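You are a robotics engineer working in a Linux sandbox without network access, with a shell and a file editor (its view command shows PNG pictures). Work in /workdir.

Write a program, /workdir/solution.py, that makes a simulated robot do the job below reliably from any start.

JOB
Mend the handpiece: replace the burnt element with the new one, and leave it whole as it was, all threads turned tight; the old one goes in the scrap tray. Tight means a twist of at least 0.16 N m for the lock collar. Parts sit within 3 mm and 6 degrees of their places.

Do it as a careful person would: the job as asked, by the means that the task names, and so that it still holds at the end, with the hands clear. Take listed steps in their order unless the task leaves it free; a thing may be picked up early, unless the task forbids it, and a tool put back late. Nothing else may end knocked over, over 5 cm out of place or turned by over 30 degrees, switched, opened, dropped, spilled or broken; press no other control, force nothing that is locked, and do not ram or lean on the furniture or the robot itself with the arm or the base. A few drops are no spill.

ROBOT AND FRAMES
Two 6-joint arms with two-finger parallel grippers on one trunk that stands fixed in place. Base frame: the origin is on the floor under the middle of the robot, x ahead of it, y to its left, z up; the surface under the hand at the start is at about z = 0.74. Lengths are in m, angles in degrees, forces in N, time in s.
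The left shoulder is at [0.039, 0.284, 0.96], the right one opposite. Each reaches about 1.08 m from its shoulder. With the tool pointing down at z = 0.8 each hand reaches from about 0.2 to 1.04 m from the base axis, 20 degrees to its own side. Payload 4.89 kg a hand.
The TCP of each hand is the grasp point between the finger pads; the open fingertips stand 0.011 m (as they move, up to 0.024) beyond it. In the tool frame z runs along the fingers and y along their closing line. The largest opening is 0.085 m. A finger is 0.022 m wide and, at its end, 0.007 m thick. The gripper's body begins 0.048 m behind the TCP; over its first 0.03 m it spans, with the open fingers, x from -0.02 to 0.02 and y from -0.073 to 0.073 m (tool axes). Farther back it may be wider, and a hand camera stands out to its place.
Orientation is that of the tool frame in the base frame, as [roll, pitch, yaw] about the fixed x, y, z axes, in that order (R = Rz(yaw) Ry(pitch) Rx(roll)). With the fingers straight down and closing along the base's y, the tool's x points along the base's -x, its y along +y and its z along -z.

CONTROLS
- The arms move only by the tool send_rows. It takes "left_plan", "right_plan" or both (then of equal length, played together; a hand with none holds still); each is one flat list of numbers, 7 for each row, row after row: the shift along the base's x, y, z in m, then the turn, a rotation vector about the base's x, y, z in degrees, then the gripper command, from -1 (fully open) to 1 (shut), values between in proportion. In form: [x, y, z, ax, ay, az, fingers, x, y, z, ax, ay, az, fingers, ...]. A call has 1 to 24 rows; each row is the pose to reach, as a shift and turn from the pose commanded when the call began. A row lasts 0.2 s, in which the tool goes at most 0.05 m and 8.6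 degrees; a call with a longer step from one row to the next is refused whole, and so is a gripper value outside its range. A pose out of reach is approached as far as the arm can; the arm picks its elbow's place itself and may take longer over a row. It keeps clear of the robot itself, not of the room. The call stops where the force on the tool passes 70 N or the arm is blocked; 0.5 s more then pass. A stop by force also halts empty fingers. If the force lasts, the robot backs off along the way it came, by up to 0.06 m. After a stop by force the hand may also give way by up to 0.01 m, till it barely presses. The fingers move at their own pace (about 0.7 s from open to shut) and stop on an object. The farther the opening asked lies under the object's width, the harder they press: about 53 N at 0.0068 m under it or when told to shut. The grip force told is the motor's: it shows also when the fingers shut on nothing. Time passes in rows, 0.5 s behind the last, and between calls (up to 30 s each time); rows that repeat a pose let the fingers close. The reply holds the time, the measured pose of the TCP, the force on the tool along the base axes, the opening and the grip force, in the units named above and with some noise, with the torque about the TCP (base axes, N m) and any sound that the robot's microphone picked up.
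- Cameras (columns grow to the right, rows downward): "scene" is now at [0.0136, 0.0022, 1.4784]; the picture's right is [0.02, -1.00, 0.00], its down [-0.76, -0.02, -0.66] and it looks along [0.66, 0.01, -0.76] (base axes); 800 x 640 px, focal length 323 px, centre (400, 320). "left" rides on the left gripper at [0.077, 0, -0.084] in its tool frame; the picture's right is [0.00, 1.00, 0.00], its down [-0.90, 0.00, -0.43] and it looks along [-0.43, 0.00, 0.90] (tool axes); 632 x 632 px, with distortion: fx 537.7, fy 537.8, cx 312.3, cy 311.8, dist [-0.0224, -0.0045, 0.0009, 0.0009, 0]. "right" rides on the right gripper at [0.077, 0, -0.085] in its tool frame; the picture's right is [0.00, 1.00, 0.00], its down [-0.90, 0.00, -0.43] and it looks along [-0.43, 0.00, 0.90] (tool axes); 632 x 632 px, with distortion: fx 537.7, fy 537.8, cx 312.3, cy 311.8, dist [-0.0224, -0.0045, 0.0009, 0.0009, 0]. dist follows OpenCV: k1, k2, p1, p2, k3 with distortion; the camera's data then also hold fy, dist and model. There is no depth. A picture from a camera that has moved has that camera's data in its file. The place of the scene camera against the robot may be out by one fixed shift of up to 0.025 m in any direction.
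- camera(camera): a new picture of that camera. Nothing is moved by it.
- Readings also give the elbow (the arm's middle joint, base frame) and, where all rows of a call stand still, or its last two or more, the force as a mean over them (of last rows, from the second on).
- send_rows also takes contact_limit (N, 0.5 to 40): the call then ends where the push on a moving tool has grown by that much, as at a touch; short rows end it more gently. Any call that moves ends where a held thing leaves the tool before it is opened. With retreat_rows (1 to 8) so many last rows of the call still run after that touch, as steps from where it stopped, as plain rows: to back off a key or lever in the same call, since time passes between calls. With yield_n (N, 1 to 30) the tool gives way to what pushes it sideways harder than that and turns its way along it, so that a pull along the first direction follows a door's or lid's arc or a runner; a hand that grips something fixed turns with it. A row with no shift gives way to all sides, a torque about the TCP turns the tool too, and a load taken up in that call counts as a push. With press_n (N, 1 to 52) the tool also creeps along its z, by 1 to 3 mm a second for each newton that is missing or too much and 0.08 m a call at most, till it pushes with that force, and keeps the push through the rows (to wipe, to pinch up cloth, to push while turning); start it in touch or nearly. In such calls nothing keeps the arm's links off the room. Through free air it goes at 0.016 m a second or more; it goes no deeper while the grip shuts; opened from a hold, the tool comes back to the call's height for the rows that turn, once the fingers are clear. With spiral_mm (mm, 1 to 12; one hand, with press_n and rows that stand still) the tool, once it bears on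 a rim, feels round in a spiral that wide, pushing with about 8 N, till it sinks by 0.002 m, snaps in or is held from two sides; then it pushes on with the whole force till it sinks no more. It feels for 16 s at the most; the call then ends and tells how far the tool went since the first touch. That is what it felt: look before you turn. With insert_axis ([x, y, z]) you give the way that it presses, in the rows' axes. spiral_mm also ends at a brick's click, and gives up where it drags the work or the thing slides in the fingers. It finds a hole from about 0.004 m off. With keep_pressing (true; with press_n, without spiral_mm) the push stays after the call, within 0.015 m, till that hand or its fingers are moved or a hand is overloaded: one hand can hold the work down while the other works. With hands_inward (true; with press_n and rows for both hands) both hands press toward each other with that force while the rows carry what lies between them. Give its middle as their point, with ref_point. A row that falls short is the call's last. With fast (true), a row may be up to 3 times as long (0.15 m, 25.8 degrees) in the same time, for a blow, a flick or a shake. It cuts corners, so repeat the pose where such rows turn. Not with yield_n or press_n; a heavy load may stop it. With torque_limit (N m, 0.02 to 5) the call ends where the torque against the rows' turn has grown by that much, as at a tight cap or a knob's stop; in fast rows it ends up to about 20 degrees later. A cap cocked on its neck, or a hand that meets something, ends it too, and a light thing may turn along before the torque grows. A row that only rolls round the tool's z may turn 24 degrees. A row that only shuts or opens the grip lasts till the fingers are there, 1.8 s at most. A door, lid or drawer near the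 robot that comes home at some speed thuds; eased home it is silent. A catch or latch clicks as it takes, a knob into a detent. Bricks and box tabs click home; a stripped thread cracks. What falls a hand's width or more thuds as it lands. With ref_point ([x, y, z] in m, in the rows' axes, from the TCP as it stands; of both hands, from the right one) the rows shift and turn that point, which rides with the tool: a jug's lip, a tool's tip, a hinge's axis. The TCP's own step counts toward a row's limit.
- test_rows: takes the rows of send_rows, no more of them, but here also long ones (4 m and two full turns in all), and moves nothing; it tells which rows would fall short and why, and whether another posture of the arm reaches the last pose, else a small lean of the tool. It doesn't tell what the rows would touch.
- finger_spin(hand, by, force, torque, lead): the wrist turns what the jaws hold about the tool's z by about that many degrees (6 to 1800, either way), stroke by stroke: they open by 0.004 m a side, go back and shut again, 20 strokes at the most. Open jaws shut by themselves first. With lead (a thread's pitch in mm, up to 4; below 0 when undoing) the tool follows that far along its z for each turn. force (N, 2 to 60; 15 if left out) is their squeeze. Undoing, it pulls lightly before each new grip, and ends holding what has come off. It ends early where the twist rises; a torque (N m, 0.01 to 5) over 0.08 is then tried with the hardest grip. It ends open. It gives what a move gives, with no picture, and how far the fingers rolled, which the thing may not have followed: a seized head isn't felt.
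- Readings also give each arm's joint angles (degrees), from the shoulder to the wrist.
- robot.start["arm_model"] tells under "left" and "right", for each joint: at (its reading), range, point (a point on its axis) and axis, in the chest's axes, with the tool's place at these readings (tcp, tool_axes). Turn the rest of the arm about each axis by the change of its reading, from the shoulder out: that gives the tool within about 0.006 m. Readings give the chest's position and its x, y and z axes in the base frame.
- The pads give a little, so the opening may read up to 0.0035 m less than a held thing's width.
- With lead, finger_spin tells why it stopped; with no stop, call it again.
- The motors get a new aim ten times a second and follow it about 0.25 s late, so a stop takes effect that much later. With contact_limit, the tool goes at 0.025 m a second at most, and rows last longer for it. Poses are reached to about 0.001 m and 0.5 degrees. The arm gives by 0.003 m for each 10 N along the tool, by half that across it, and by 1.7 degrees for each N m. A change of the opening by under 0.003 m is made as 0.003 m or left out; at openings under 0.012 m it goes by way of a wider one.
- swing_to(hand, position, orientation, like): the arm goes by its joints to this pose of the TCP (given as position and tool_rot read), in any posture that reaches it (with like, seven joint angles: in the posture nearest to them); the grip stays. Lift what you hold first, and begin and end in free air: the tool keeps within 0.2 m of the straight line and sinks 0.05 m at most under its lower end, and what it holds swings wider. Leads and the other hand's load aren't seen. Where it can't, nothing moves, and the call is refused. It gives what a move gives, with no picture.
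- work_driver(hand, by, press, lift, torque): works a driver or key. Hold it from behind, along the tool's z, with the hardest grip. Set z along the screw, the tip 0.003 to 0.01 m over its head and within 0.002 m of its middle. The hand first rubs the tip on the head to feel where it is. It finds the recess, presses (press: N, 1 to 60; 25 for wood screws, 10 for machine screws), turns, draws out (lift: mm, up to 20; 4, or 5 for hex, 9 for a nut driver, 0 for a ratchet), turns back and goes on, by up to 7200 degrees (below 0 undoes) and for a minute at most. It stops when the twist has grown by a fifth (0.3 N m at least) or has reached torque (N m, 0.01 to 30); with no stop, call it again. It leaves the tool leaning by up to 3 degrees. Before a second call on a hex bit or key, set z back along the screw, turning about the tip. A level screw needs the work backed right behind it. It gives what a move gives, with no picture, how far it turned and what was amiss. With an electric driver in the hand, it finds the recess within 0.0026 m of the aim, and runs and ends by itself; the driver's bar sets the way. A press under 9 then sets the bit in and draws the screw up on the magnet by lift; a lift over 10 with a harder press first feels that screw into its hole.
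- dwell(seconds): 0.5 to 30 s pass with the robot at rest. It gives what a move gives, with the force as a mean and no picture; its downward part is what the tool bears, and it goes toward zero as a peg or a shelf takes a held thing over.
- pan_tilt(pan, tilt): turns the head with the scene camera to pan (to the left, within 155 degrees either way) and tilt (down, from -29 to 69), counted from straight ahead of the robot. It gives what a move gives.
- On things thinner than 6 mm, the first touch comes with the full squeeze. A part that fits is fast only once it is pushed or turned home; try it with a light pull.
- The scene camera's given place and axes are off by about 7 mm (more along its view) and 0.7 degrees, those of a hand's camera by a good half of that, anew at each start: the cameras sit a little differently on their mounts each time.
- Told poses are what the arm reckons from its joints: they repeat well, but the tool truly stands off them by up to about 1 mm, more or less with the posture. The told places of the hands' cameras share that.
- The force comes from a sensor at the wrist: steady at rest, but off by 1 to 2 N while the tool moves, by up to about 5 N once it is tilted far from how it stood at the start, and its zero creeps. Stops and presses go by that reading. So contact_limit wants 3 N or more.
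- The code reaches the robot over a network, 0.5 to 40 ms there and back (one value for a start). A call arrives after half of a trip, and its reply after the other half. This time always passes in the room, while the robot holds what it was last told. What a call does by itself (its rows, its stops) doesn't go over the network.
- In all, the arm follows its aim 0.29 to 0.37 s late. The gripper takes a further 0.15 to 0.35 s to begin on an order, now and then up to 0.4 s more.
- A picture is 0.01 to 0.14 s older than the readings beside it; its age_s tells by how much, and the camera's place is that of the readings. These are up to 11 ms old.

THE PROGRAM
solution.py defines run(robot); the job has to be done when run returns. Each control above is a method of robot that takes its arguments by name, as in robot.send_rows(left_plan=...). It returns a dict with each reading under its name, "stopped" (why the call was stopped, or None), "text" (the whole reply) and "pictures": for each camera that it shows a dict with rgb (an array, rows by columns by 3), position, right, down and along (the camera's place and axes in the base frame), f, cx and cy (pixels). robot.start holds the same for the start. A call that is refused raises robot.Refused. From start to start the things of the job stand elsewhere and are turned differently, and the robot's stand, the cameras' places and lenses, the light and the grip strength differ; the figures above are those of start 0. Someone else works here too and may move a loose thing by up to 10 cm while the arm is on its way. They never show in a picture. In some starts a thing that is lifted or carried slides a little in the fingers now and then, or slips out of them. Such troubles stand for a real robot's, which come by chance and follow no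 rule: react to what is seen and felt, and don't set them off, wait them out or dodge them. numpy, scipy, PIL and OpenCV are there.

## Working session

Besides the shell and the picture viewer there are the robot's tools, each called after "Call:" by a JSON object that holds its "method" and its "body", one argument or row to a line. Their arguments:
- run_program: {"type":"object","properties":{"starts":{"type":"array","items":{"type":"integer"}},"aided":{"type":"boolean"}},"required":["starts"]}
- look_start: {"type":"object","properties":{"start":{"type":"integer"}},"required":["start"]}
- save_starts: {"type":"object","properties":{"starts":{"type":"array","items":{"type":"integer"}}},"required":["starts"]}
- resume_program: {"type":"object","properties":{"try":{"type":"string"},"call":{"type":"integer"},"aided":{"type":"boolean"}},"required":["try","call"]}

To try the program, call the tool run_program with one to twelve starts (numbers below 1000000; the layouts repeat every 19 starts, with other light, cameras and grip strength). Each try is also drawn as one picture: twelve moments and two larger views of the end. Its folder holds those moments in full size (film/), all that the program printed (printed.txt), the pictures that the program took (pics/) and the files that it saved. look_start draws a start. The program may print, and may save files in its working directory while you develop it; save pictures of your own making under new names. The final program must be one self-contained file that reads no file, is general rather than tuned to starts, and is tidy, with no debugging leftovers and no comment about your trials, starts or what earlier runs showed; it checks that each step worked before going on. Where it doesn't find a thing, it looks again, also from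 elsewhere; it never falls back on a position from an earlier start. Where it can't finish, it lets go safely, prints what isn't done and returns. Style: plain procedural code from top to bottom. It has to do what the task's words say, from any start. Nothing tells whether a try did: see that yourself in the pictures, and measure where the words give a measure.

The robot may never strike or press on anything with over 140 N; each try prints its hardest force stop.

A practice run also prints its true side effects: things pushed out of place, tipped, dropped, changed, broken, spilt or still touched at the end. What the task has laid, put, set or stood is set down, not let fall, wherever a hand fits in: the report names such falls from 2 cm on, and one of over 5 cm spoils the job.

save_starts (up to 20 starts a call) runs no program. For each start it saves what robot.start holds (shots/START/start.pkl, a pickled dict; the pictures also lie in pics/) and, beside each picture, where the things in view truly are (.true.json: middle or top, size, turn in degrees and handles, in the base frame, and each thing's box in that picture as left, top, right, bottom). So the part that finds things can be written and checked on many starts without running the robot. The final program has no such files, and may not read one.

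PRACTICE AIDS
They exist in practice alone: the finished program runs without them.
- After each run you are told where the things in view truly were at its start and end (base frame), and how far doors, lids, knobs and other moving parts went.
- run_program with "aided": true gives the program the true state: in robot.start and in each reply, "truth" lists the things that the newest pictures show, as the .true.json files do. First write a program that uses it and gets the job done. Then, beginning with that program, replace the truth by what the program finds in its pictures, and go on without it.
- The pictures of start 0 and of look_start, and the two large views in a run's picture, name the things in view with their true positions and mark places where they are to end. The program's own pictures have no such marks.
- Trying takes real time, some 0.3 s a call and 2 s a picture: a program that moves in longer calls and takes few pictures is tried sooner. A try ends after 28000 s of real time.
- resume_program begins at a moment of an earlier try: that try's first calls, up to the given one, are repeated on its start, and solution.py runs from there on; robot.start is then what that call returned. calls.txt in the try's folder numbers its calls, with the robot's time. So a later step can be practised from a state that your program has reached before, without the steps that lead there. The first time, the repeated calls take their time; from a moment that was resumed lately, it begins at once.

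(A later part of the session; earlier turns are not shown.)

View /workdir/v/a.png

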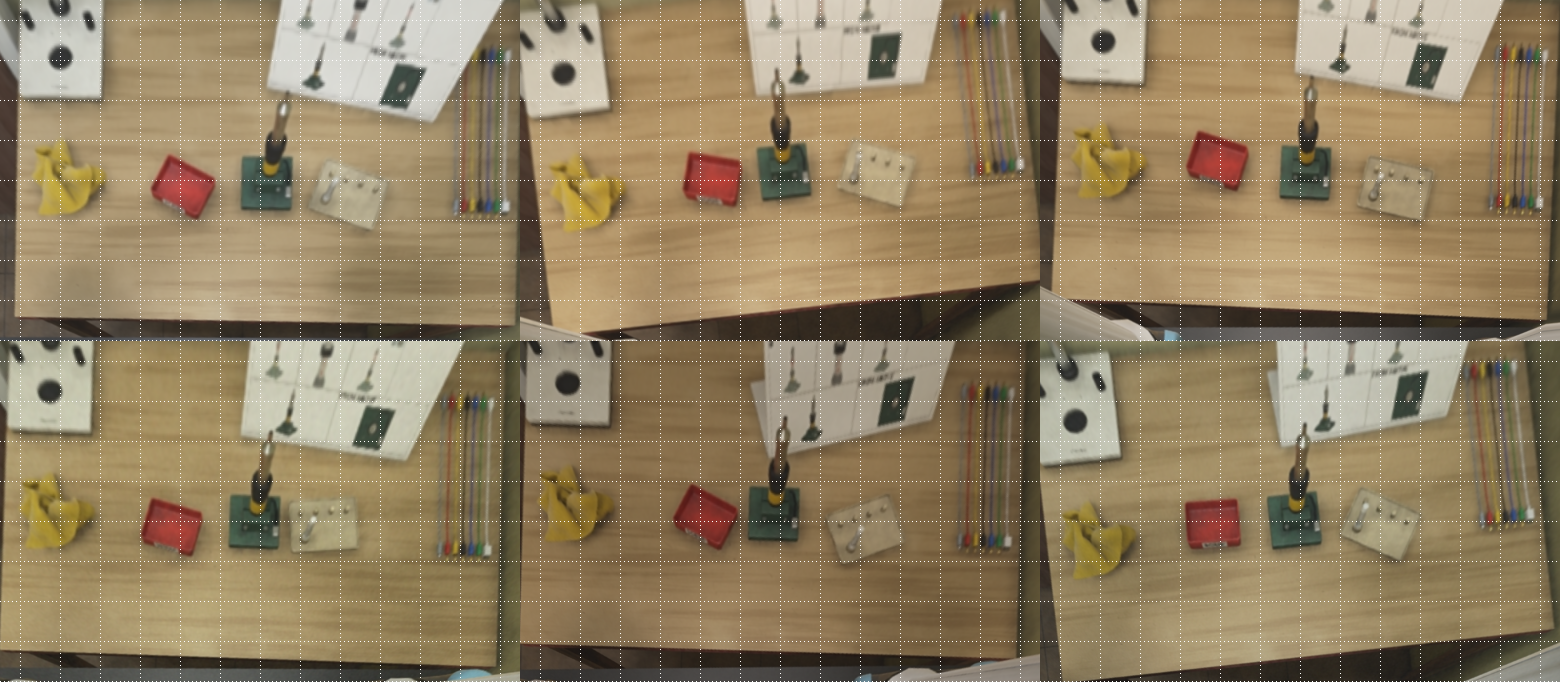

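```bash
cd /workdir && ls && cat src/a_head.py src/b_vision.py
```

```text
ana.py
cal.pkl
e.py
ev.py
lib0.py
mont.py
off.py
pics
rec.py
runs
shots
solution.py
src
start0
t1.py
t2.py
t3.py
v
"""Mends the hot air handpiece: takes it apart, swaps the burnt element for the new one and rebuilds it."""

import cv2
import numpy as np
from scipy.optimize import least_squares
from scipy.spatial.transform import Rotation

MM = 0.001
UP = np.array([0.0, 0.0, 1.0])
LEVEL = np.eye(3)

ELEMENT = {"cones": [(0, 14, 8, 8), (14, 70, 6.6, 6.6)], "rims": [(0, 8), (14, 8), (70, 6.6)]}
SHAPES = {
    "handle": {"cones": [(62, 88, 17.2, 17.2), (88, 99, 17, 19.2), (99, 114, 19.2, 19.2), (114, 124, 15.4, 15.4)],
               "rims": [(62, 17.2), (88, 17.2), (114, 19.2), (124, 15.4), (124, 8.4)]},
    "burnt element": ELEMENT,
    "new element": ELEMENT,
    "sleeve": {"cones": [(0, 50, 9.6, 9.6)], "rims": [(0, 9.6), (0, 8.5), (50, 9.6), (50, 8.5)]},
    "ring": {"cones": [(0, 12, 9.6, 9.6)], "rims": [(0, 9.6), (0, 7.1), (12, 9.6), (12, 7.1)]},
    "barrel": {"cones": [(0, 2, 14.5, 14.5), (2, 76, 11.4, 11.4)],
               "rims": [(0, 14.5), (0, 10.2), (2, 14.5), (2, 11.4), (76, 11.4), (76, 10.2)]},
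    "collar": {"cones": [(0, 19, 20.6, 20.6)], "rims": [(0, 20.3), (0, 16), (19, 20.3), (19, 13.7)]},
    "nozzle": {"cones": [(0, 14, 13.1, 13.1), (14, 24, 13.1, 4), (24, 40, 4, 4)],
               "rims": [(0, 13.1), (0, 11.8), (14, 13.1), (24, 4), (40, 4), (40, 3)]},
}
PARTS = {"nozzle": {"seat": .188}, "collar": {"seat": .116}, "barrel": {"seat": .124}, "ring": {"seat": .174}, "sleeve": {"seat": .124}, "burnt element": {"seat": .114}, "new element": {"seat": .114}}


# ---------------------------------------------------------------- geometry

def unit(v):
    return np.asarray(v, float) / np.linalg.norm(v)


def angle_between(a, b):
    return float(np.degrees(np.arccos(np.clip(unit(a) @ unit(b), -1, 1))))


def turn_about(axis, degrees):
    return Rotation.from_rotvec(unit(axis) * np.radians(degrees)).as_matrix()


def frame_along(axis):
    """Three unit axes as columns, the third being the given one."""
    first = unit(np.cross([0, 1, 0] if abs(axis[2]) > 0.7 else UP, axis))
    return np.column_stack([first, np.cross(axis, first), axis])


def tip_length(opening):
    """How far the fingertips stand beyond the TCP."""
    return float(np.interp(opening, [0, 0.025, 0.042, 0.06, 0.085], [0.024, 0.0237, 0.0222, 0.019, 0.011]))


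def stacked(names):
    """The shape of the handle with these parts in their places."""
    cones, rims = list(SHAPES["handle"]["cones"]), list(SHAPES["handle"]["rims"])
    for name in names:
        seat = PARTS[name]["seat"] / MM
        cones += [(z0 + seat, z1 + seat, r0, r1) for z0, z1, r0, r1 in SHAPES[name]["cones"]]
        rims += [(z + seat, r) for z, r in SHAPES[name]["rims"]]
    return {"cones": cones, "rims": rims}


# ---------------------------------------------------------------- pictures

def make_view(picture, tcp=None, tool=None, opening=None):
    """A picture with its camera, and with the hand's pose if it rides on the hand."""
    rgb = np.asarray(picture["rgb"], np.float32)
    return {"rgb": cv2.GaussianBlur(rgb, (0, 0), 0.8),
            "eye": np.array(picture["position"], float),
            "axes": np.column_stack([picture["right"], picture["down"], picture["along"]]),
            "focal": np.array([picture["f"], picture.get("fy", picture["f"])]),
            "centre": np.array([picture["cx"], picture["cy"]]),
            "dist": picture.get("dist", np.zeros(5)),
            "tcp": tcp, "tool": tool, "opening": opening}


def camera_pose(view, mount):
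    """The camera's place and axes, corrected by the error of its mount (shift, rotation vector)."""
    return view["eye"] + view["axes"] @ mount[:3], view["axes"] @ Rotation.from_rotvec(mount[3:]).as_matrix()


def project(view, mount, points):
    eye, axes = camera_pose(view, mount)
    local = (points - eye) @ axes
    depth = np.maximum(local[..., 2], 1e-3)
    x, y = np.clip(local[..., 0] / depth, -1.8, 1.8), np.clip(local[..., 1] / depth, -1.8, 1.8)
    k1, k2, p1, p2, k3 = view["dist"]
    rr = np.minimum(x * x + y * y, 1.5)
    radial = 1 + rr * (k1 + rr * (k2 + rr * k3))
    bent = np.stack([x * radial + 2 * p1 * x * y + p2 * (rr + 2 * x * x),
                     y * radial + 2 * p2 * x * y + p1 * (rr + 2 * y * y)], -1)
    return bent * view["focal"] + view["centre"]


def in_sight(view, mount, points):
    """Which points lie inside the picture and not behind the fingers."""
    pixels = project(view, mount, points)
    rows, columns = view["rgb"].shape[:2]
    seen = (pixels > 3).all(-1) & (pixels < [columns - 4, rows - 4]).all(-1)
    if view["tcp"] is None:
        return seen
    start = (points - view["tcp"]) @ view["tool"]
    ray = (camera_pose(view, mount)[0] - view["tcp"]) @ view["tool"] - start + 1e-9
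    inner, tip = view["opening"] / 2 - 0.0004, tip_length(view["opening"]) + 0.001
    for side in (1, -1):
        for half_width, outer, end in ((0.012, 0.016, tip), (0.021, 0.05, tip - 0.036)):
            a = (np.array([-half_width, side * inner, -0.08]) - start) / ray
            b = (np.array([half_width, side * (inner + outer), end]) - start) / ray
            seen &= np.maximum(np.minimum(a, b).max(-1), 0) > np.maximum(a, b).min(-1)
    return seen


def sample(image, pixels):
    """The image's values at these pixels (any array of column, row pairs)."""
    grid = pixels.reshape(pixels.shape[0], -1, 2).astype(np.float32)
    values = cv2.remap(image, grid, None, cv2.INTER_LINEAR, borderMode=cv2.BORDER_REPLICATE)
    return values.reshape(pixels.shape[:-1] + image.shape[2:])


# ---------------------------------------------------------------- fitting round parts to pictures

def hidden_by(cones, points, eye):
    """Which points the solid hides from the eye (all in the solid's own frame)."""
    ray = eye - points
    ray[:, 2] += 1e-9
    hidden = np.zeros(len(points), bool)
    for z0, z1, r0, r1 in cones:
        slope = (r1 - r0) / (z1 - z0)
        a, b = (z0 + 0.05 - points[:, 2]) / ray[:, 2], (z1 - 0.05 - points[:, 2]) / ray[:, 2]
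        enter, leave = np.maximum(np.minimum(a, b), 0), np.minimum(np.maximum(a, b), 1)
        radius, growth = r0 - 0.05 + slope * (points[:, 2] - z0), slope * ray[:, 2]
        qa = (ray[:, :2] ** 2).sum(1) - growth ** 2
        qb = (ray[:, :2] * points[:, :2]).sum(1) - radius * growth
        qc = (points[:, :2] ** 2).sum(1) - radius ** 2
        for t in (enter, leave, np.clip(-qb / (qa + 1e-9), enter, leave)):
            hidden |= (enter < leave) & (qa * t * t + 2 * qb * t + qc < 0)
    return hidden


def outline(shape, eye, spacing=1.2):
    """Points and directions of the edges of a round shape as seen from the eye, in the shape's frame."""
    eye = eye / MM
    distance, bearing = np.hypot(eye[0], eye[1]) + 1e-9, np.arctan2(eye[1], eye[0])
    points, directions = [], []
    for z, r in shape["rims"]:
        a = bearing + np.linspace(0, 2 * np.pi, int(2 * np.pi * r / spacing), endpoint=False)
        points.append(np.column_stack([r * np.cos(a), r * np.sin(a), z + 0 * a]))
        directions.append(np.column_stack([-np.sin(a), np.cos(a), 0 * a]))
    for z0, z1, r0, r1 in shape["cones"]:
        grazing = (r0 + (r1 - r0) / (z1 - z0) * (eye[2] - z0)) / distance
        count = int((z1 - z0) / spacing)
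        if abs(grazing) < 1 and count:
            for a in bearing + np.arccos(grazing) * np.array([1, -1]):
                low = np.array([r0 * np.cos(a), r0 * np.sin(a), z0])
                high = np.array([r1 * np.cos(a), r1 * np.sin(a), z1])
                points.append(low + np.outer((np.arange(count) + 0.5) / count, high - low))
                directions.append(np.tile(unit(high - low), (count, 1)))
    points, directions = np.vstack(points), np.vstack(directions)
    seen = ~hidden_by(shape["cones"] + shape.get("covers", []), points, eye)
    return points[seen] * MM, directions[seen]


def outline_in(view, mount, shape, foot, frame, spacing=1.2):
    """The edge points that a view shows: in the shape's frame, as pixels, and their normals in the picture."""
    local, directions = outline(shape, (camera_pose(view, mount)[0] - foot) @ frame, spacing)
    points = foot + local @ frame.T
    seen = in_sight(view, mount, points)
    pixels = project(view, mount, points[seen])
    along = project(view, mount, points[seen] + 1e-4 * directions[seen] @ frame.T) - pixels
    along /= np.linalg.norm(along, axis=1, keepdims=True) + 1e-12
    return local[seen], pixels, along[:, ::-1] * [1, -1]


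def nearest_edges(view, pixels, normals, reach):
    """For each pixel the offset along its normal of the best edge within reach, and that edge's contrast."""
    steps = np.arange(-reach - 1, reach + 1.01, 0.5)
    line = pixels[:, None] + steps[:, None] * normals[:, None]
    along = (normals[:, ::-1] * [1, -1])[:, None]
    colour = sum(sample(view["rgb"], line + k * along) for k in (-1.5, 0, 1.5)) / 3
    contrast = np.linalg.norm(colour[:, 2:] - colour[:, :-2], axis=2)
    contrast /= np.sqrt((colour.mean((1, 2))[:, None] + 20) / 150)
    left, middle, right = contrast[:, :-2], contrast[:, 1:-1], contrast[:, 2:]
    merit = np.sqrt(middle) * (middle >= left) * (middle >= right) * np.exp(-(steps[2:-2] / reach) ** 2)
    row, best = np.arange(len(pixels)), merit.argmax(1)
    left, middle, right = left[row, best], middle[row, best], right[row, best]
    between = np.clip(0.25 * (right - left) / (2 * middle - left - right + 1e-6), -0.25, 0.25)
    return steps[2:-2][best] + between, middle * (merit[row, best] > 0)


def fit(views, shape, posed, spread, reaches=(6, 4, 2.5, 2)):
    """Adjusts some numbers until the shape's edges lie on those of the pictures.

    posed(numbers) gives the shape's foot and frame and the camera's mount; spread tells how far each number
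    is likely to be from zero. Returns the numbers and the share of the outline that met an edge.
    """
    spread = np.array(spread, float)
    numbers, share = np.zeros(len(spread)), 0.0
    for reach in reaches:
        foot, frame, mount = posed(numbers)
        matches = []
        for view in views:
            local, pixels, normals = outline_in(view, mount, shape, foot, frame)
            if len(local):
                offset, contrast = nearest_edges(view, pixels, normals, reach)
                matches.append((view, local, normals, (pixels * normals).sum(1) + offset, contrast))
        if not matches:
            return numbers, 0.0

        def misses(trial):
            foot, frame, mount = posed(trial)
            return np.concatenate([(project(view, mount, foot + local @ frame.T) * normals).sum(1) - edge
                                   for view, local, normals, edge, _ in matches])

        trust = np.clip((np.concatenate([match[4] for match in matches]) - 2.5) / 6, 0, 1)
        for _ in range(4):
            miss = misses(numbers)
            slopes = np.column_stack([(misses(numbers + step) - miss) / 1e-3 for step in np.diag(spread) * 1e-3])
            weighted = slopes.T * (trust / (1 + (miss / (0.25 * reach)) ** 2) ** 2)
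            numbers -= spread * np.linalg.solve(weighted @ slopes + np.eye(len(spread)),
                                                weighted @ miss + numbers / spread)
        share = float(np.mean(np.minimum(2 * trust, 1) * (np.abs(misses(numbers)) < 1.0)))
    return numbers, share


def edge_maps(view):
    """For eight directions, how clearly an edge runs across that direction near each pixel (0 to 1)."""
    if "edges" not in view:
        rgb = cv2.GaussianBlur(view["rgb"], (0, 0), 0.7)
        scale = 0.25 / np.sqrt((rgb.mean(2) + 20) / 150)
        gx, gy = cv2.Sobel(rgb, cv2.CV_32F, 1, 0), cv2.Sobel(rgb, cv2.CV_32F, 0, 1)
        xx, xy, yy = (gx * gx).sum(2), (gx * gy).sum(2), (gy * gy).sum(2)
        contrast, direction = np.sqrt(xx + yy) * scale, np.arctan2(2 * xy, xx - yy) / 2
        crest = contrast / (cv2.dilate(contrast, np.ones((5, 5))) + 1e-6)
        strength = np.clip((contrast - 2) / 6, 0, 1) * crest ** 2
        maps = [strength * np.cos(direction - k * np.pi / 8) ** 8 for k in range(8)]
        view["edges"] = np.stack([cv2.GaussianBlur(cv2.dilate(m, np.ones((3, 3))), (0, 0), 1) for m in maps])
    return view["edges"]


def scan(views, mount, shape, foot, frame, reach, step=0.001):
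    """Slides the shape level around a place. Returns the best match with the pictures' edges and its foot."""
    tiles = int(np.ceil(reach / 0.016))
    half = reach / tiles
    line = np.arange(-half, half + step / 2, step)
    shifts = np.array([[x, y, 0] for x in line for y in line])
    best = (0.0, foot)
    for i in range(tiles):
        for j in range(tiles):
            centre = foot + [(2 * i + 1) * half - reach, (2 * j + 1) * half - reach, 0]
            total, count = np.zeros(len(shifts)), 10
            for view in views:
                local, pixels, normals = outline_in(view, mount, shape, centre, frame, 2.0)
                if not len(local):
                    continue
                maps = edge_maps(view)
                middle = centre + frame @ local.mean(0)
                moved = project(view, mount, middle + shifts) - project(view, mount, middle)
                columns = np.clip(np.rint(pixels[:, 0] + moved[:, :1]).astype(int), 0, maps.shape[2] - 1)
                rows = np.clip(np.rint(pixels[:, 1] + moved[:, 1:]).astype(int), 0, maps.shape[1] - 1)
                ways = np.rint(np.arctan2(normals[:, 1], normals[:, 0]) * 8 / np.pi).astype(int) % 8
                total += (maps[ways, rows, columns] - 0.5 * maps[(ways + 4) % 8, rows, columns]).sum(1)
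                count += len(local)
            if total.max() / count > best[0]:
                best = (total.max() / count, centre + shifts[total.argmax()])
    return best


def solve_mount(views, shape, foot):
    """The error of the hand camera's mount and the shape's place, from views all round it.

    Returns the mount, the shape's foot and the share of its outline that met an edge.
    """
    plain = np.zeros(6)
    marks = np.array([[0.015, 0, 0.13], [-0.015, 0, 0.13], [0, 0.01, 0.21], [0, -0.01, 0.21]])
    seen = []
    for view in views:
        place = max((scan([view], plain, shape, foot + lift * UP, LEVEL, 0.016) for lift in (-0.005, 0, 0.005)),
                    key=lambda found: found[0])[1]
        shift, _ = fit([view], shape, lambda x: (place + x, LEVEL, plain), [0.003] * 3)
        seen.append(project(view, plain, place + shift + marks))
    spread = np.array([0.01, 0.01, 0.002] + [0.004] * 3 + [0.008] * 3)

    def misses(x):
        errors = [project(view, x[3:], foot + x[:3] + marks) - pixels for view, pixels in zip(views, seen)]
        return np.concatenate([np.ravel(errors), x / spread])

    rough = least_squares(misses, np.zeros(9), x_scale=spread, loss="soft_l1").x
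    fine, share = fit(views, shape, lambda x: (foot + (rough + x)[:3], LEVEL, (rough + x)[3:]), spread,
                      (4, 3, 2, 2, 1.5))
    return (rough + fine)[3:], foot + (rough + fine)[:3], share
```

```bash
cd /workdir && cat lib0.py e.py rec.py; cat off.py ana.py ev.py; ls runs
```

```text
import numpy as np
from scipy.spatial.transform import Rotation as Rot
S={}
LOG=open('log.txt','w')
def P(*a): print(*a,file=LOG); LOG.flush()
def RR(yaw,pitch=0): return Rot.from_euler('z',yaw,degrees=True)*Rot.from_euler('y',-pitch,degrees=True)*Rot.from_euler('xyz',[180,0,180],degrees=True)
def pose(h='right'):
    r=S['r']; return np.array(r[h+'_position']),Rot.from_euler('xyz',r[h+'_tool_rot'],degrees=True)
def init(robot):
    S['robot']=robot; S['r']=robot.start
    if 'right_position' not in S['r']: S['r']=robot.dwell(seconds=0.5)
    for h in('left','right'):
        S[h]=pose(h); S[h+'g']=-1 if S['r'][h+'_finger_force']<5 and S['r'][h+'_opening']>0.08 else (G(S['r'][h+'_opening']) if S['r'][h+'_finger_force']<5 else G(S['r'][h+'_opening']-0.004))
def G(w): return float(np.clip(1-2*w/0.085,-1,1))
def show(tag='',h='right'):
    r=S['r']; extra=[l for l in r['text'].split('\n') if not l.startswith(('left','right','chest','head','clock'))]
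    extra=[e.replace("the force on the tool changed by as much as was asked; the commanded pose now lies on the row's line, as far along as the tool got","touch") for e in extra]; P(tag,r[h+"_position"],r[h+'_tool_rot'],'F',r[h+'_force'],'T',r[h+'_torque'],'o',r[h+'_opening'],r[h+'_finger_force'],*extra)
def go(p=None,R=None,w=None,h='right',step=0.045,hold=1,tag='',astep=8,**kw):
    p0,R0=S[h]
    p=p0 if p is None else np.array(p,float); R=R0 if R is None else R
    if w is not None: S[h+'g']=G(w)
    d=p-p0; rv=np.degrees((R*R0.inv()).as_rotvec())
    n=min(24-hold,int(max(np.linalg.norm(d)/step,np.linalg.norm(rv)/astep)+1))
    rows=[]
    for i in range(1,n+1): rows+=list(d*i/n)+list(rv*i/n)+[S[h+'g']]
    rows+=rows[-7:]*hold
    S['r']=S['robot'].send_rows(**{h+'_plan':[float(x) for x in rows]},**kw)
    S[h]=(p,R)
    if S['r']['stopped'] or 'press_n' in kw or 'yield_n' in kw: S[h]=pose(h)
    if tag is not None: show(tag,h)
    return S['r']
def up(dz,**kw): return go(S[kw.get('h','right')][0]+[0,0,dz],**kw)
def spin(**kw):
    S['r']=S['robot'].finger_spin(hand='right',**kw); S['right']=pose(); show('spin')
    S['rightg']=G(S['r']['right_opening']) if S['r']['right_finger_force']<3 else G(S['r']['right_opening']-0.003)
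def shot(h='right',tr=()):
    r=S['robot'].camera(camera=h)
    for t in r.get('truth',[]):
        if tr=='all' or any(k in t['name'] for k in tr): P('   ',{k:v for k,v in t.items() if k!='box'})
    return r['pictures'][h]
def look(campos,yaw,pitch,h='right',tr=()):
    R=RR(yaw,pitch); go(np.array(campos)-R.apply([0.077,0,-0.085]),R,h=h,tag=None); return shot(h,tr)
def yaw_now(): return (S['right'][1].as_euler('xyz',degrees=True)[2]+180+180)%360-180
def roll(deg,dz=0,w=None,step=20,tag='roll',**kw):
    p0,R0=S['right']
    if w is not None: S['rightg']=G(w)
    n=int(np.ceil(abs(deg)/step)); rows=[]
    for i in range(1,n+1): rows+=[0,0,dz*i/n,0,0,deg*i/n,S['rightg']]
    S['r']=S['robot'].send_rows(right_plan=[float(x) for x in rows],**kw)
    S['right']=(p0+[0,0,dz],Rot.from_euler('z',deg,degrees=True)*R0)
    if S['r']['stopped'] or 'press_n' in kw: S['right']=pose()
    if tag is not None: show(tag+' j6=%.0f'%S['r']['right_joint angles'][6])
class Stop(Exception): pass
def T(name): return np.array(S['robot'].truth[name]['centre'])*[1,1,0]
def chk():
    r=S['r']
    if r['stopped'] and 'left the tool' in r['stopped'] or r['right_finger_force']<5:
        show('LOST'); print('LOST at',r['clock']); S['robot'].dwell(seconds=3); shot('scene'); shot('right'); shot('left'); S['robot'].dwell(seconds=3); raise Stop
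def carry(p,**kw):
    go(p,tag=None,**kw); chk()
def park(xy,z,w):
    carry([xy[0],xy[1],S['right'][0][2]])
    carry([xy[0],xy[1],z+0.015]); shot()
    up(-0.025,contact_limit=3,step=0.002,tag='set')
    go(w=w,hold=3,tag=None)
    up(0.07,tag=None); shot()
    go([xy[0],xy[1],1.02],tag=None)
def run(robot):
    try: run2(robot)
    except Stop: pass
def run2(robot):
    init(robot)
    A=T('lock collar')
    go(A+[0,0,1.1],RR(0),tag=None); shot()
    look(A+[0,0.26,0.93],-90,64.5,'left')
    A=T('lock collar')
    go(A+[0,0,1.02],RR(0),tag=None); shot()
    for y in (90,90,-270): roll(y,tag=None); shot()
    roll(90,tag=None)
    spots={n:A+[-0.17,d,0] for n,d in zip(['air nozzle','lock collar','steel barrel','guide ring','mica sleeve'],[0.2,0.12,-0.12,0.04,-0.04])}
    A=T('clamped handle')
    go(A+[0,0,1.0],w=0.05,tag=None)
    go(A+[0,0,0.951],step=0.01,tag=None)
    go(w=0.0,hold=4,tag='grip nozzle')
    for i in range(10):
        up(0.0015,tag='pull')
        if 'pop' in S['r']['text']: break
        f=S['r']['right_force'][2]
    else:
        print('no pop',f); up(-0.015); raise Stop
    print('nozzle',f)
    carry(A+[0,0,0.985]); shot(); park(spots['air nozzle'],0.763,0.045)
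    go(A+[0,0,1.02],w=0.052,tag=None); shot(); A=T('clamped handle')
    go(A+[0,0,0.99],tag=None); roll(-140,tag=None)
    go(A+[0,0,0.90],tag=None)
    up(-0.015,contact_limit=4,step=0.001,tag='palm'); z=pose()[0][2]
    for k in range(5):
        go(A+[0,0,z+0.0013+0.0005*k],tag=None)
        go(w=0.0,hold=3,tag='gripc')
        if k==0:
            roll(4); print('break',S['r']['right_torque'][2]); roll(296,0.0021)
        else: roll(300,0.0021)
        up(0.002,tag='test')
        if S['r']['right_force'][2]>-2.5 and k>1: break
        go(w=0.052,hold=2,tag=None); roll(-300,tag=None)
    print('strokes',k+1)
    carry(A+[0,0,0.99],step=0.015); roll(-160,tag=None); chk(); shot(); park(spots['lock collar'],0.773,0.056)
    for name,zs,wo,wc,L in [('steel barrel',0.93,0.04,0.019,0.075),('guide ring',0.94,0.034,0.016,0.025),('mica sleeve',0.915,0.034,0.016,0.075)]:
        go(A+[0,0,1.02],w=wo,tag=None); go(A+[0,0,0.99],tag=None); shot(); A=T('clamped handle')
        go(A+[0,0,0.98],tag=None); go(A+[0,0,zs],tag=None); go(w=wc,hold=3,tag=name)
        carry(A+[0,0,zs+L],step=0.015); shot(); park(spots[name],zs-0.124-(0.05 if 'ring' in name else 0),wo)
    go(A+[0,0,1.02],tag=None); go(A+[0,0,0.99],tag=None); shot(); A=T('clamped handle')
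    go(A+[0,0,0.98],tag=None); go(A+[0,0,0.915],tag=None); go(w=0,hold=3,tag='old')
    for i in range(10):
        up(0.0015,tag='pull')
        if 'pop' in S['r']['text']: break
        f=S['r']['right_force'][2]
    print('element',f)
    carry(A+[0,0,0.95]); shot()
    go([0.4,0.3,1.15],RR(0),h='left',tag=None); shot('left')
    park(S['robot'].truth['scrap tray top']['top'],0.805,0.03)
    E=T('new element'); go(E+[0,0,1.02],w=0.085,tag=None); shot(); E=T('new element')
    look(A+[0,0.26,0.93],-90,64.5,'left')
    go(E+[0,0,0.93],tag=None); shot()
    for name,z,wo,wc,zs,L in [('new element',0.805,0.034,0,0.915,0.01),('mica sleeve',0.791,0.034,0.016,0.915,0.06),('guide ring',0.766,0.034,0.016,0.94,0.01),('steel barrel',0.806,0.04,0.019,0.93,0.062),('lock collar',0.7735,0.056,0,0.8965,0.078),('air nozzle',0.7655,0.045,0,0.9535,0.012)]:
        E=T(name)
        if name!='new element': go(E+[0,0,1.02],w=wo,tag=None)
        go(E+[0,0,z+0.07],w=wo,tag=None); shot(); E=T(name)
        go(E+[0,0,z+0.05],tag=None); go(E+[0,0,z],tag=None); go(w=wc,hold=3,tag='pick '+name)
        carry(E+[0,0,zs+L+0.03]); shot(); A=T('clamped handle'); carry(A+[0,0,zs+L+0.03]); carry(A+[0,0,zs+L+0.012]); shot(); shot('left')
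        go(A+[0,0,zs-0.005],contact_limit=4,step=0.003,tag='in')
        e=pose()[0][2]-zs
        if e>0.003 or wc==0 and 'collar' not in name:
            go(press_n=35 if wc==0 and 'collar' not in name else 8,spiral_mm=3,hold=3,tag='spiral')
        print(name,round(e*1000,1),round((pose()[0][2]-zs)*1000,1)); shot('left')
        if name=='lock collar':
            go(w=0.052,hold=2,tag=None)
            for k in range(5):
                go(A+[0,0,0.8955],tag=None); roll(160-yaw_now(),tag=None); go(w=0.0,hold=3,tag=None); up(-0.001,tag=None)
                roll(-300,-0.002,torque_limit=0.1,step=15)
                if S['r']['stopped']: break
                go(w=0.052,hold=2,tag=None)
            for i in range(12):
                roll(-3)
                if S['r']['right_torque'][2]>0.4: break
            print('tight',k,i,S['r']['right_torque'][2])
        go(w=wo,hold=3,tag=None); go(A+[0,0,1.02],tag=None)
        if abs(yaw_now())>1: roll(-yaw_now(),tag=None)
        go(R=RR(0),tag=None)
    shot('left'); shot('scene')

# ---- development recorder ----
import json as _json
class _Rec:
    def __init__(s, robot):
        s._r = robot; s.start = robot.start; s.Refused = robot.Refused; s.f = open('rec.jsonl', 'w'); s.n = 0; s.truth = {}
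        s._log('start', {}, robot.start)
    def _log(s, name, kw, r):
        for t in r.get('truth', []):
            if 'centre' in t: s.truth[t['name']] = t
            elif 'top' in t: s.truth[t['name'] + ' top'] = t
        d = {k: v for k, v in r.items() if k not in ('pictures', 'text', 'arm_model')}
        d['extra'] = [l for l in r.get('text', '').split('\n') if not l.startswith(('left', 'right', 'chest', 'head', 'clock'))]
        d['pics'] = list(r.get('pictures', {}))
        s.f.write(_json.dumps({'n': s.n, 'call': name, 'kw': {k: (v if 'plan' not in k else [len(v) // 7] + list(v[-7:])) for k, v in kw.items()}, 'r': d}, default=lambda o: np.asarray(o).tolist()) + '\n'); s.f.flush()
    def __getattr__(s, name):
        fn = getattr(s._r, name)
        def call(**kw):
            r = fn(**kw); s.n += 1; s._log(name, kw, r); return r
        return call
_run = run
def run(robot):
    _run(_Rec(robot))
import glob,json,cv2,numpy as np
from scipy.spatial.transform import Rotation
for f in sorted(glob.glob('/workdir/src/*.py')): exec(compile(open(f).read(),f,'exec'))
def views_of(run,cam='right',lazy=False):
    L=[json.loads(l) for l in open(f'runs/{run}/rec.jsonl')]
    files=sorted(glob.glob(f'runs/{run}/pics/*_{cam}.png'),key=lambda f:int(f.split('/')[-1].split('_')[0]))
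    n=sum(1 for c in L[1:] if cam in c['r']['pics']); files=files[-n:]
    out=[]
    for c in L:
        if 'right_position' in c['r']: r=c['r']
        if c['n'] and cam in c['r']['pics']:
            f=files[len(out)]; p=json.load(open(f[:-4]+'.json')); p['rgb']=cv2.imread(f)[:,:,::-1]
            v=make_view(p,np.array(r[cam+'_position']),Rotation.from_euler('xyz',r[cam+'_tool_rot'],degrees=True).as_matrix(),r[cam+'_opening']) if cam!='scene' else make_view(p)
            v['n']=c['n']; v['file']=f; v['grip']=r['right_finger_force']; v['truth']={t['name']:t for t in c['r'].get('truth',[]) if 'centre' in t}
            out.append(v)
    return out
def draw(v,mount,shape,foot,frame,size=500,pad=25):
    _,px,_=outline_in(v,mount,shape,foot,frame,2.0)
    im=cv2.imread(v['file'])
    if not len(px): return cv2.resize(im,(size,size))
    c=(px.min(0)+px.max(0))/2; h=(px.max(0)-px.min(0)).max()/2+pad; s=size/2/h
    M=np.array([[-s,0,size/2+s*c[0]],[0,-s,size/2+s*c[1]]])
    im=cv2.warpAffine(im,M,(size,size),flags=cv2.INTER_CUBIC); im=(255*(im/255)**0.7).astype(np.uint8)
    for p in px@M[:,:2].T+M[:,2]: cv2.circle(im,tuple(int(round(x*4)) for x in p),3,(255,0,255),-1,cv2.LINE_AA,2)
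    return im
def sheet(out,ims,cols=4):
    ims=list(ims)
    while len(ims)%cols: ims.append(ims[0]*0)
    cv2.imwrite(out,np.vstack([np.hstack(ims[i:i+cols]) for i in range(0,len(ims),cols)]))
np.set_printoptions(precision=2,suppress=True,linewidth=200)
import json,sys,numpy as np
from scipy.spatial.transform import Rotation as Rot
PARTS=['air nozzle','lock collar','steel barrel','guide ring','mica sleeve','burnt element','new element']
def load(run): return [json.loads(l) for l in open(f'runs/{run}/rec.jsonl')]
def line(c,names=()):
    r=c['r']; s=f"{c['n']} {c['call'][:6]}"
    kw=c['kw']
    for k,v in kw.items():
        if 'plan' in k: s+=f" {k[0]}{v[0]}({v[1]*1e3:.1f},{v[2]*1e3:.1f},{v[3]*1e3:.1f}|{v[6]:.0f})"
        else: s+=f" {k[:5]}={v}"
    if 'right_position' in r:
        s+=f" t{r['clock']:.0f} {r['right_position']} {r['right_tool_rot']} F{r['right_force']} Tz{r['right_torque'][2]} o{r['right_opening']*1e3:.1f} g{r['right_finger_force']:.0f}".replace(', ',',')
    s+=' '+' '.join(e[:150].split('; the commanded')[0].replace('the force on the tool changed by as much as was asked','touch').replace(' (right hand)','') for e in r['extra'] if e!='taken')
    for t in r.get('truth',[]):
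        if any(n in t['name'] for n in names) and 'centre' in t: s+=f" <{t['name'].split()[-1][:4]} {t['centre']} y{t.get('yaw')} t{t.get('tilt')}>".replace(', ',',')
    return s
if __name__=='__main__':
    L=load(sys.argv[1]); a,b=int(sys.argv[2]),int(sys.argv[3])
    for c in L[a:b+1]: print(line(c,sys.argv[4:]))
import sys,glob
from ana import *
def events(run,thr=0.0017):
    L=load(run); last={}; pose=None; out=[]
    for c in L:
        r=c['r']
        if 'right_position' in r:
            pose=(np.array(r['right_position']),Rot.from_euler('xyz',r['right_tool_rot'],degrees=True)); g=r['right_finger_force']>5; clock=r['clock']
        for t in r.get('truth',[]):
            if 'centre' not in t: continue
            p=np.array(t['centre']); rel=pose[1].inv().apply(p-pose[0]); n=t['name']; tl=t.get('tilt',0) or 0
            if n in last:
                p0,rel0,tl0,g0,n0=last[n]
                near=np.linalg.norm(rel0)<0.04 and g0 and g
                dw=np.linalg.norm(p-p0); dh=np.linalg.norm(rel-rel0)
                if (min(dw,dh) if near else dw)>thr or abs(tl-tl0)>1:
                    out.append(f"  {n0}-{c['n']} t{clock:.0f} {n}: "+(f"in hand {np.round(rel0*1e3,1)}->{np.round(rel*1e3,1)}" if near else f"world {p0}->{p}")+f" tilt {tl0}->{tl} {[k for k in c['kw'] if 'plan' not in k]}")
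            last[n]=(p,rel,tl,g,c['n'])
    return out
if __name__=='__main__':
  for pat in sys.argv[1:]:
    for d in sorted(glob.glob('runs/'+pat)):
        print(d); print('\n'.join(events(d[5:])[:12]))
002_start0
003_start0
004_start0
005_start0
006_start0
007_start0
008_start0
009_start0
010_start0
011_start0
012_start0
013_start0
014_start1
014_start2
014_start3
014_start4
014_start5
014_start6
014_start7
014_start8
```

View /workdir/start0/pics/000_scene.png

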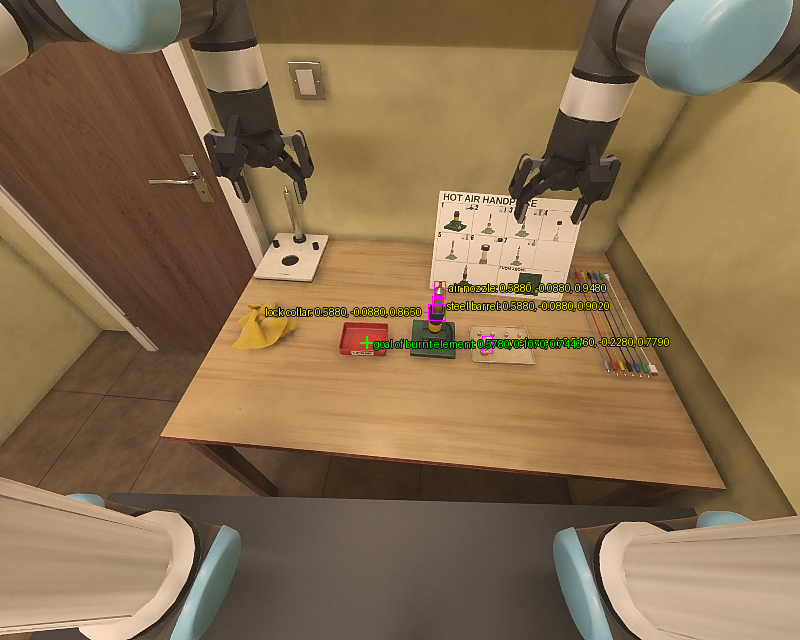

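View /workdir/start0/pics/000_right.png

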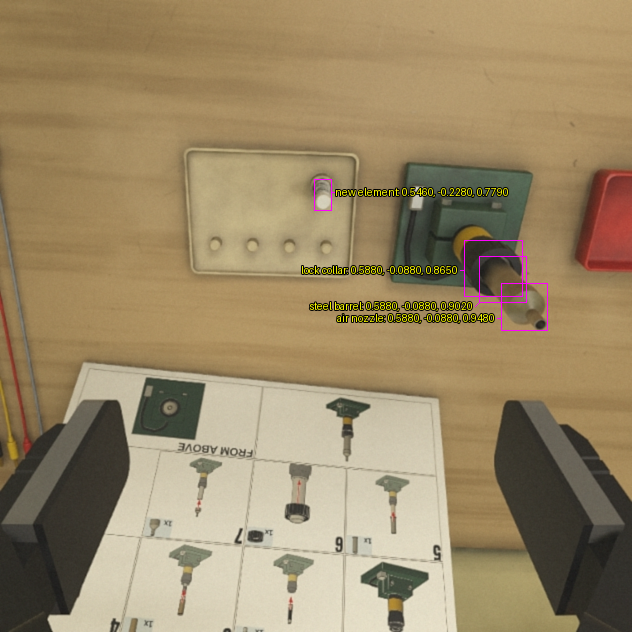

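```bash
cd /workdir && ls runs/014_start2 runs/014_start2/pics | head -80; cat start0/pics/000_scene.true.json 2>/dev/null | head -c 3000; ls shots/0 shots/0/pics; cat shots/0/pics/*scene.true.json | head -c 4000; cat t1.py
```

```text
runs/014_start2:
calls.txt
film
film.png
log.txt
pics
printed.txt
rec.jsonl
solution.py

runs/014_start2/pics:
000_left.json
000_left.png
000_right.json
000_right.png
000_scene.json
000_scene.png
002_right.json
002_right.png
005_left.json
005_left.png
007_right.json
007_right.png
009_right.json
009_right.png
011_right.json
011_right.png
014_right.json
014_right.png
031_right.json
031_right.png
035_right.json
035_right.png
040_right.json
040_right.png
043_right.json
043_right.png
083_right.json
083_right.png
086_right.json
086_right.png
091_right.json
091_right.png
096_right.json
096_right.png
102_right.json
102_right.png
105_right.json
105_right.png
110_right.json
110_right.png
114_right.json
114_right.png
120_right.json
120_right.png
123_right.json
123_right.png
128_right.json
128_right.png
132_right.json
132_right.png
138_right.json
138_right.png
142_right.json
142_right.png
146_right.json
146_right.png
151_right.json
151_right.png
158_right.json
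158_right.png
161_left.json
161_left.png
164_right.json
164_right.png
168_right.json
168_right.png
172_right.json
172_right.png
174_left.json
shots/0:
pics
start.pkl

shots/0/pics:
000_left.json
000_left.png
000_left.true.json
000_right.json
000_right.png
000_right.true.json
000_scene.json
000_scene.png
000_scene.true.json
{"time_s": 0.0, "things": [{"name": "steel barrel", "centre": [0.588, -0.088, 0.902], "size": [0.029, 0.029, 0.076], "yaw": -94.0, "tilt": 0, "foot_top_z": [0.864, 0.94], "box": [432, 296, 443, 313]}, {"name": "new element", "centre": [0.546, -0.228, 0.779], "size": [0.016, 0.016, 0.07], "yaw": -92.0, "tilt": 0, "foot_top_z": [0.744, 0.814], "box": [482, 336, 492, 353]}, {"name": "lock collar", "centre": [0.588, -0.088, 0.865], "size": [0.042, 0.042, 0.019], "yaw": -94.0, "tilt": 0, "foot_top_z": [0.856, 0.875], "box": [428, 304, 445, 320]}, {"name": "air nozzle", "centre": [0.588, -0.088, 0.948], "size": [0.027, 0.027, 0.04], "yaw": -94.0, "tilt": 0, "foot_top_z": [0.928, 0.968], "box": [434, 281, 445, 298]}, {"name": "scrap tray", "top": [0.578, 0.107, 0.744], "size": [0.124, 0.094], "yaw": -91.0}]}from off import *
import pickle,time,collections
cal={}; obs=collections.defaultdict(list)
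TN={'nozzle':'air nozzle','collar':'lock collar','barrel':'steel barrel','ring':'guide ring','sleeve':'mica sleeve','new element':'new element','burnt element':'burnt element'}
for s in range(1,9):
    V=views_of(f'014_start{s}')
    A=np.array(V[0]['truth']['lock collar']['centre']); A[2]=0.74
    sh=stacked(['barrel','collar','nozzle'])
    t=time.time()
    m,F,share=solve_mount(V[:5],sh,A)
    print(s,(F-A)*1e3,m*1e3,round(share,2),round(time.time()-t,1)); cal[s]=(F,m)
    if s==4: continue
    for v in V:
        if v['grip']>5: continue
        for n,tn in TN.items():
            t=v['truth'].get(tn)
            if t and t['tilt']==0 and t['foot_top_z'][0]<0.75 and np.linalg.norm(np.array(t['centre'])-v['tcp'])<0.13 and np.linalg.norm((np.array(t['centre'])-v['tcp'])[:2])<0.01:
                f=np.array(t['centre'][:2]+[t['foot_top_z'][0]])
                sc,f1=scan([v],m,SHAPES[n],f,LEVEL,0.006)
                x,sh_=fit([v],SHAPES[n],lambda x:(f1+x,LEVEL,m),[.003]*3,(3,2,2))
                obs[n].append((v,m,f1+x,(f1+x-f)*1e3,sc,sh_))
ims=[]
for n,o in obs.items():
    e=np.array([k[3] for k in o]); print(n,len(o),e.mean(0),e.std(0),'score',np.percentile([k[4] for k in o],[0,50]),'share',np.percentile([k[5] for k in o],[0,50]))
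    for rim in SHAPES[n]['rims']:
        rows=[];rhs=[]
        for v,m,f,*_ in o:
            loc,px,nr=outline_in(v,m,{'cones':[],'covers':SHAPES[n]['cones'],'rims':[rim]},f,LEVEL)
            if len(loc)<3: continue
            off,c=nearest_edges(v,px,nr,2.5); rad=loc*[1,1,0]/(rim[1]*MM)
            J=((project(v,m,f+loc+rad*MM)-px)*nr).sum(1); rhs+=list((off/J)[c>5])
        if rhs: print('   ',rim,np.percentile(rhs,[25,50,75]),len(rhs))
    v,m,f,*_=o[2]; ims.append(draw(v,m,SHAPES[n],f,LEVEL,380))
sheet('v/a.png',ims)
pickle.dump(cal,open('cal.pkl','wb'))
```

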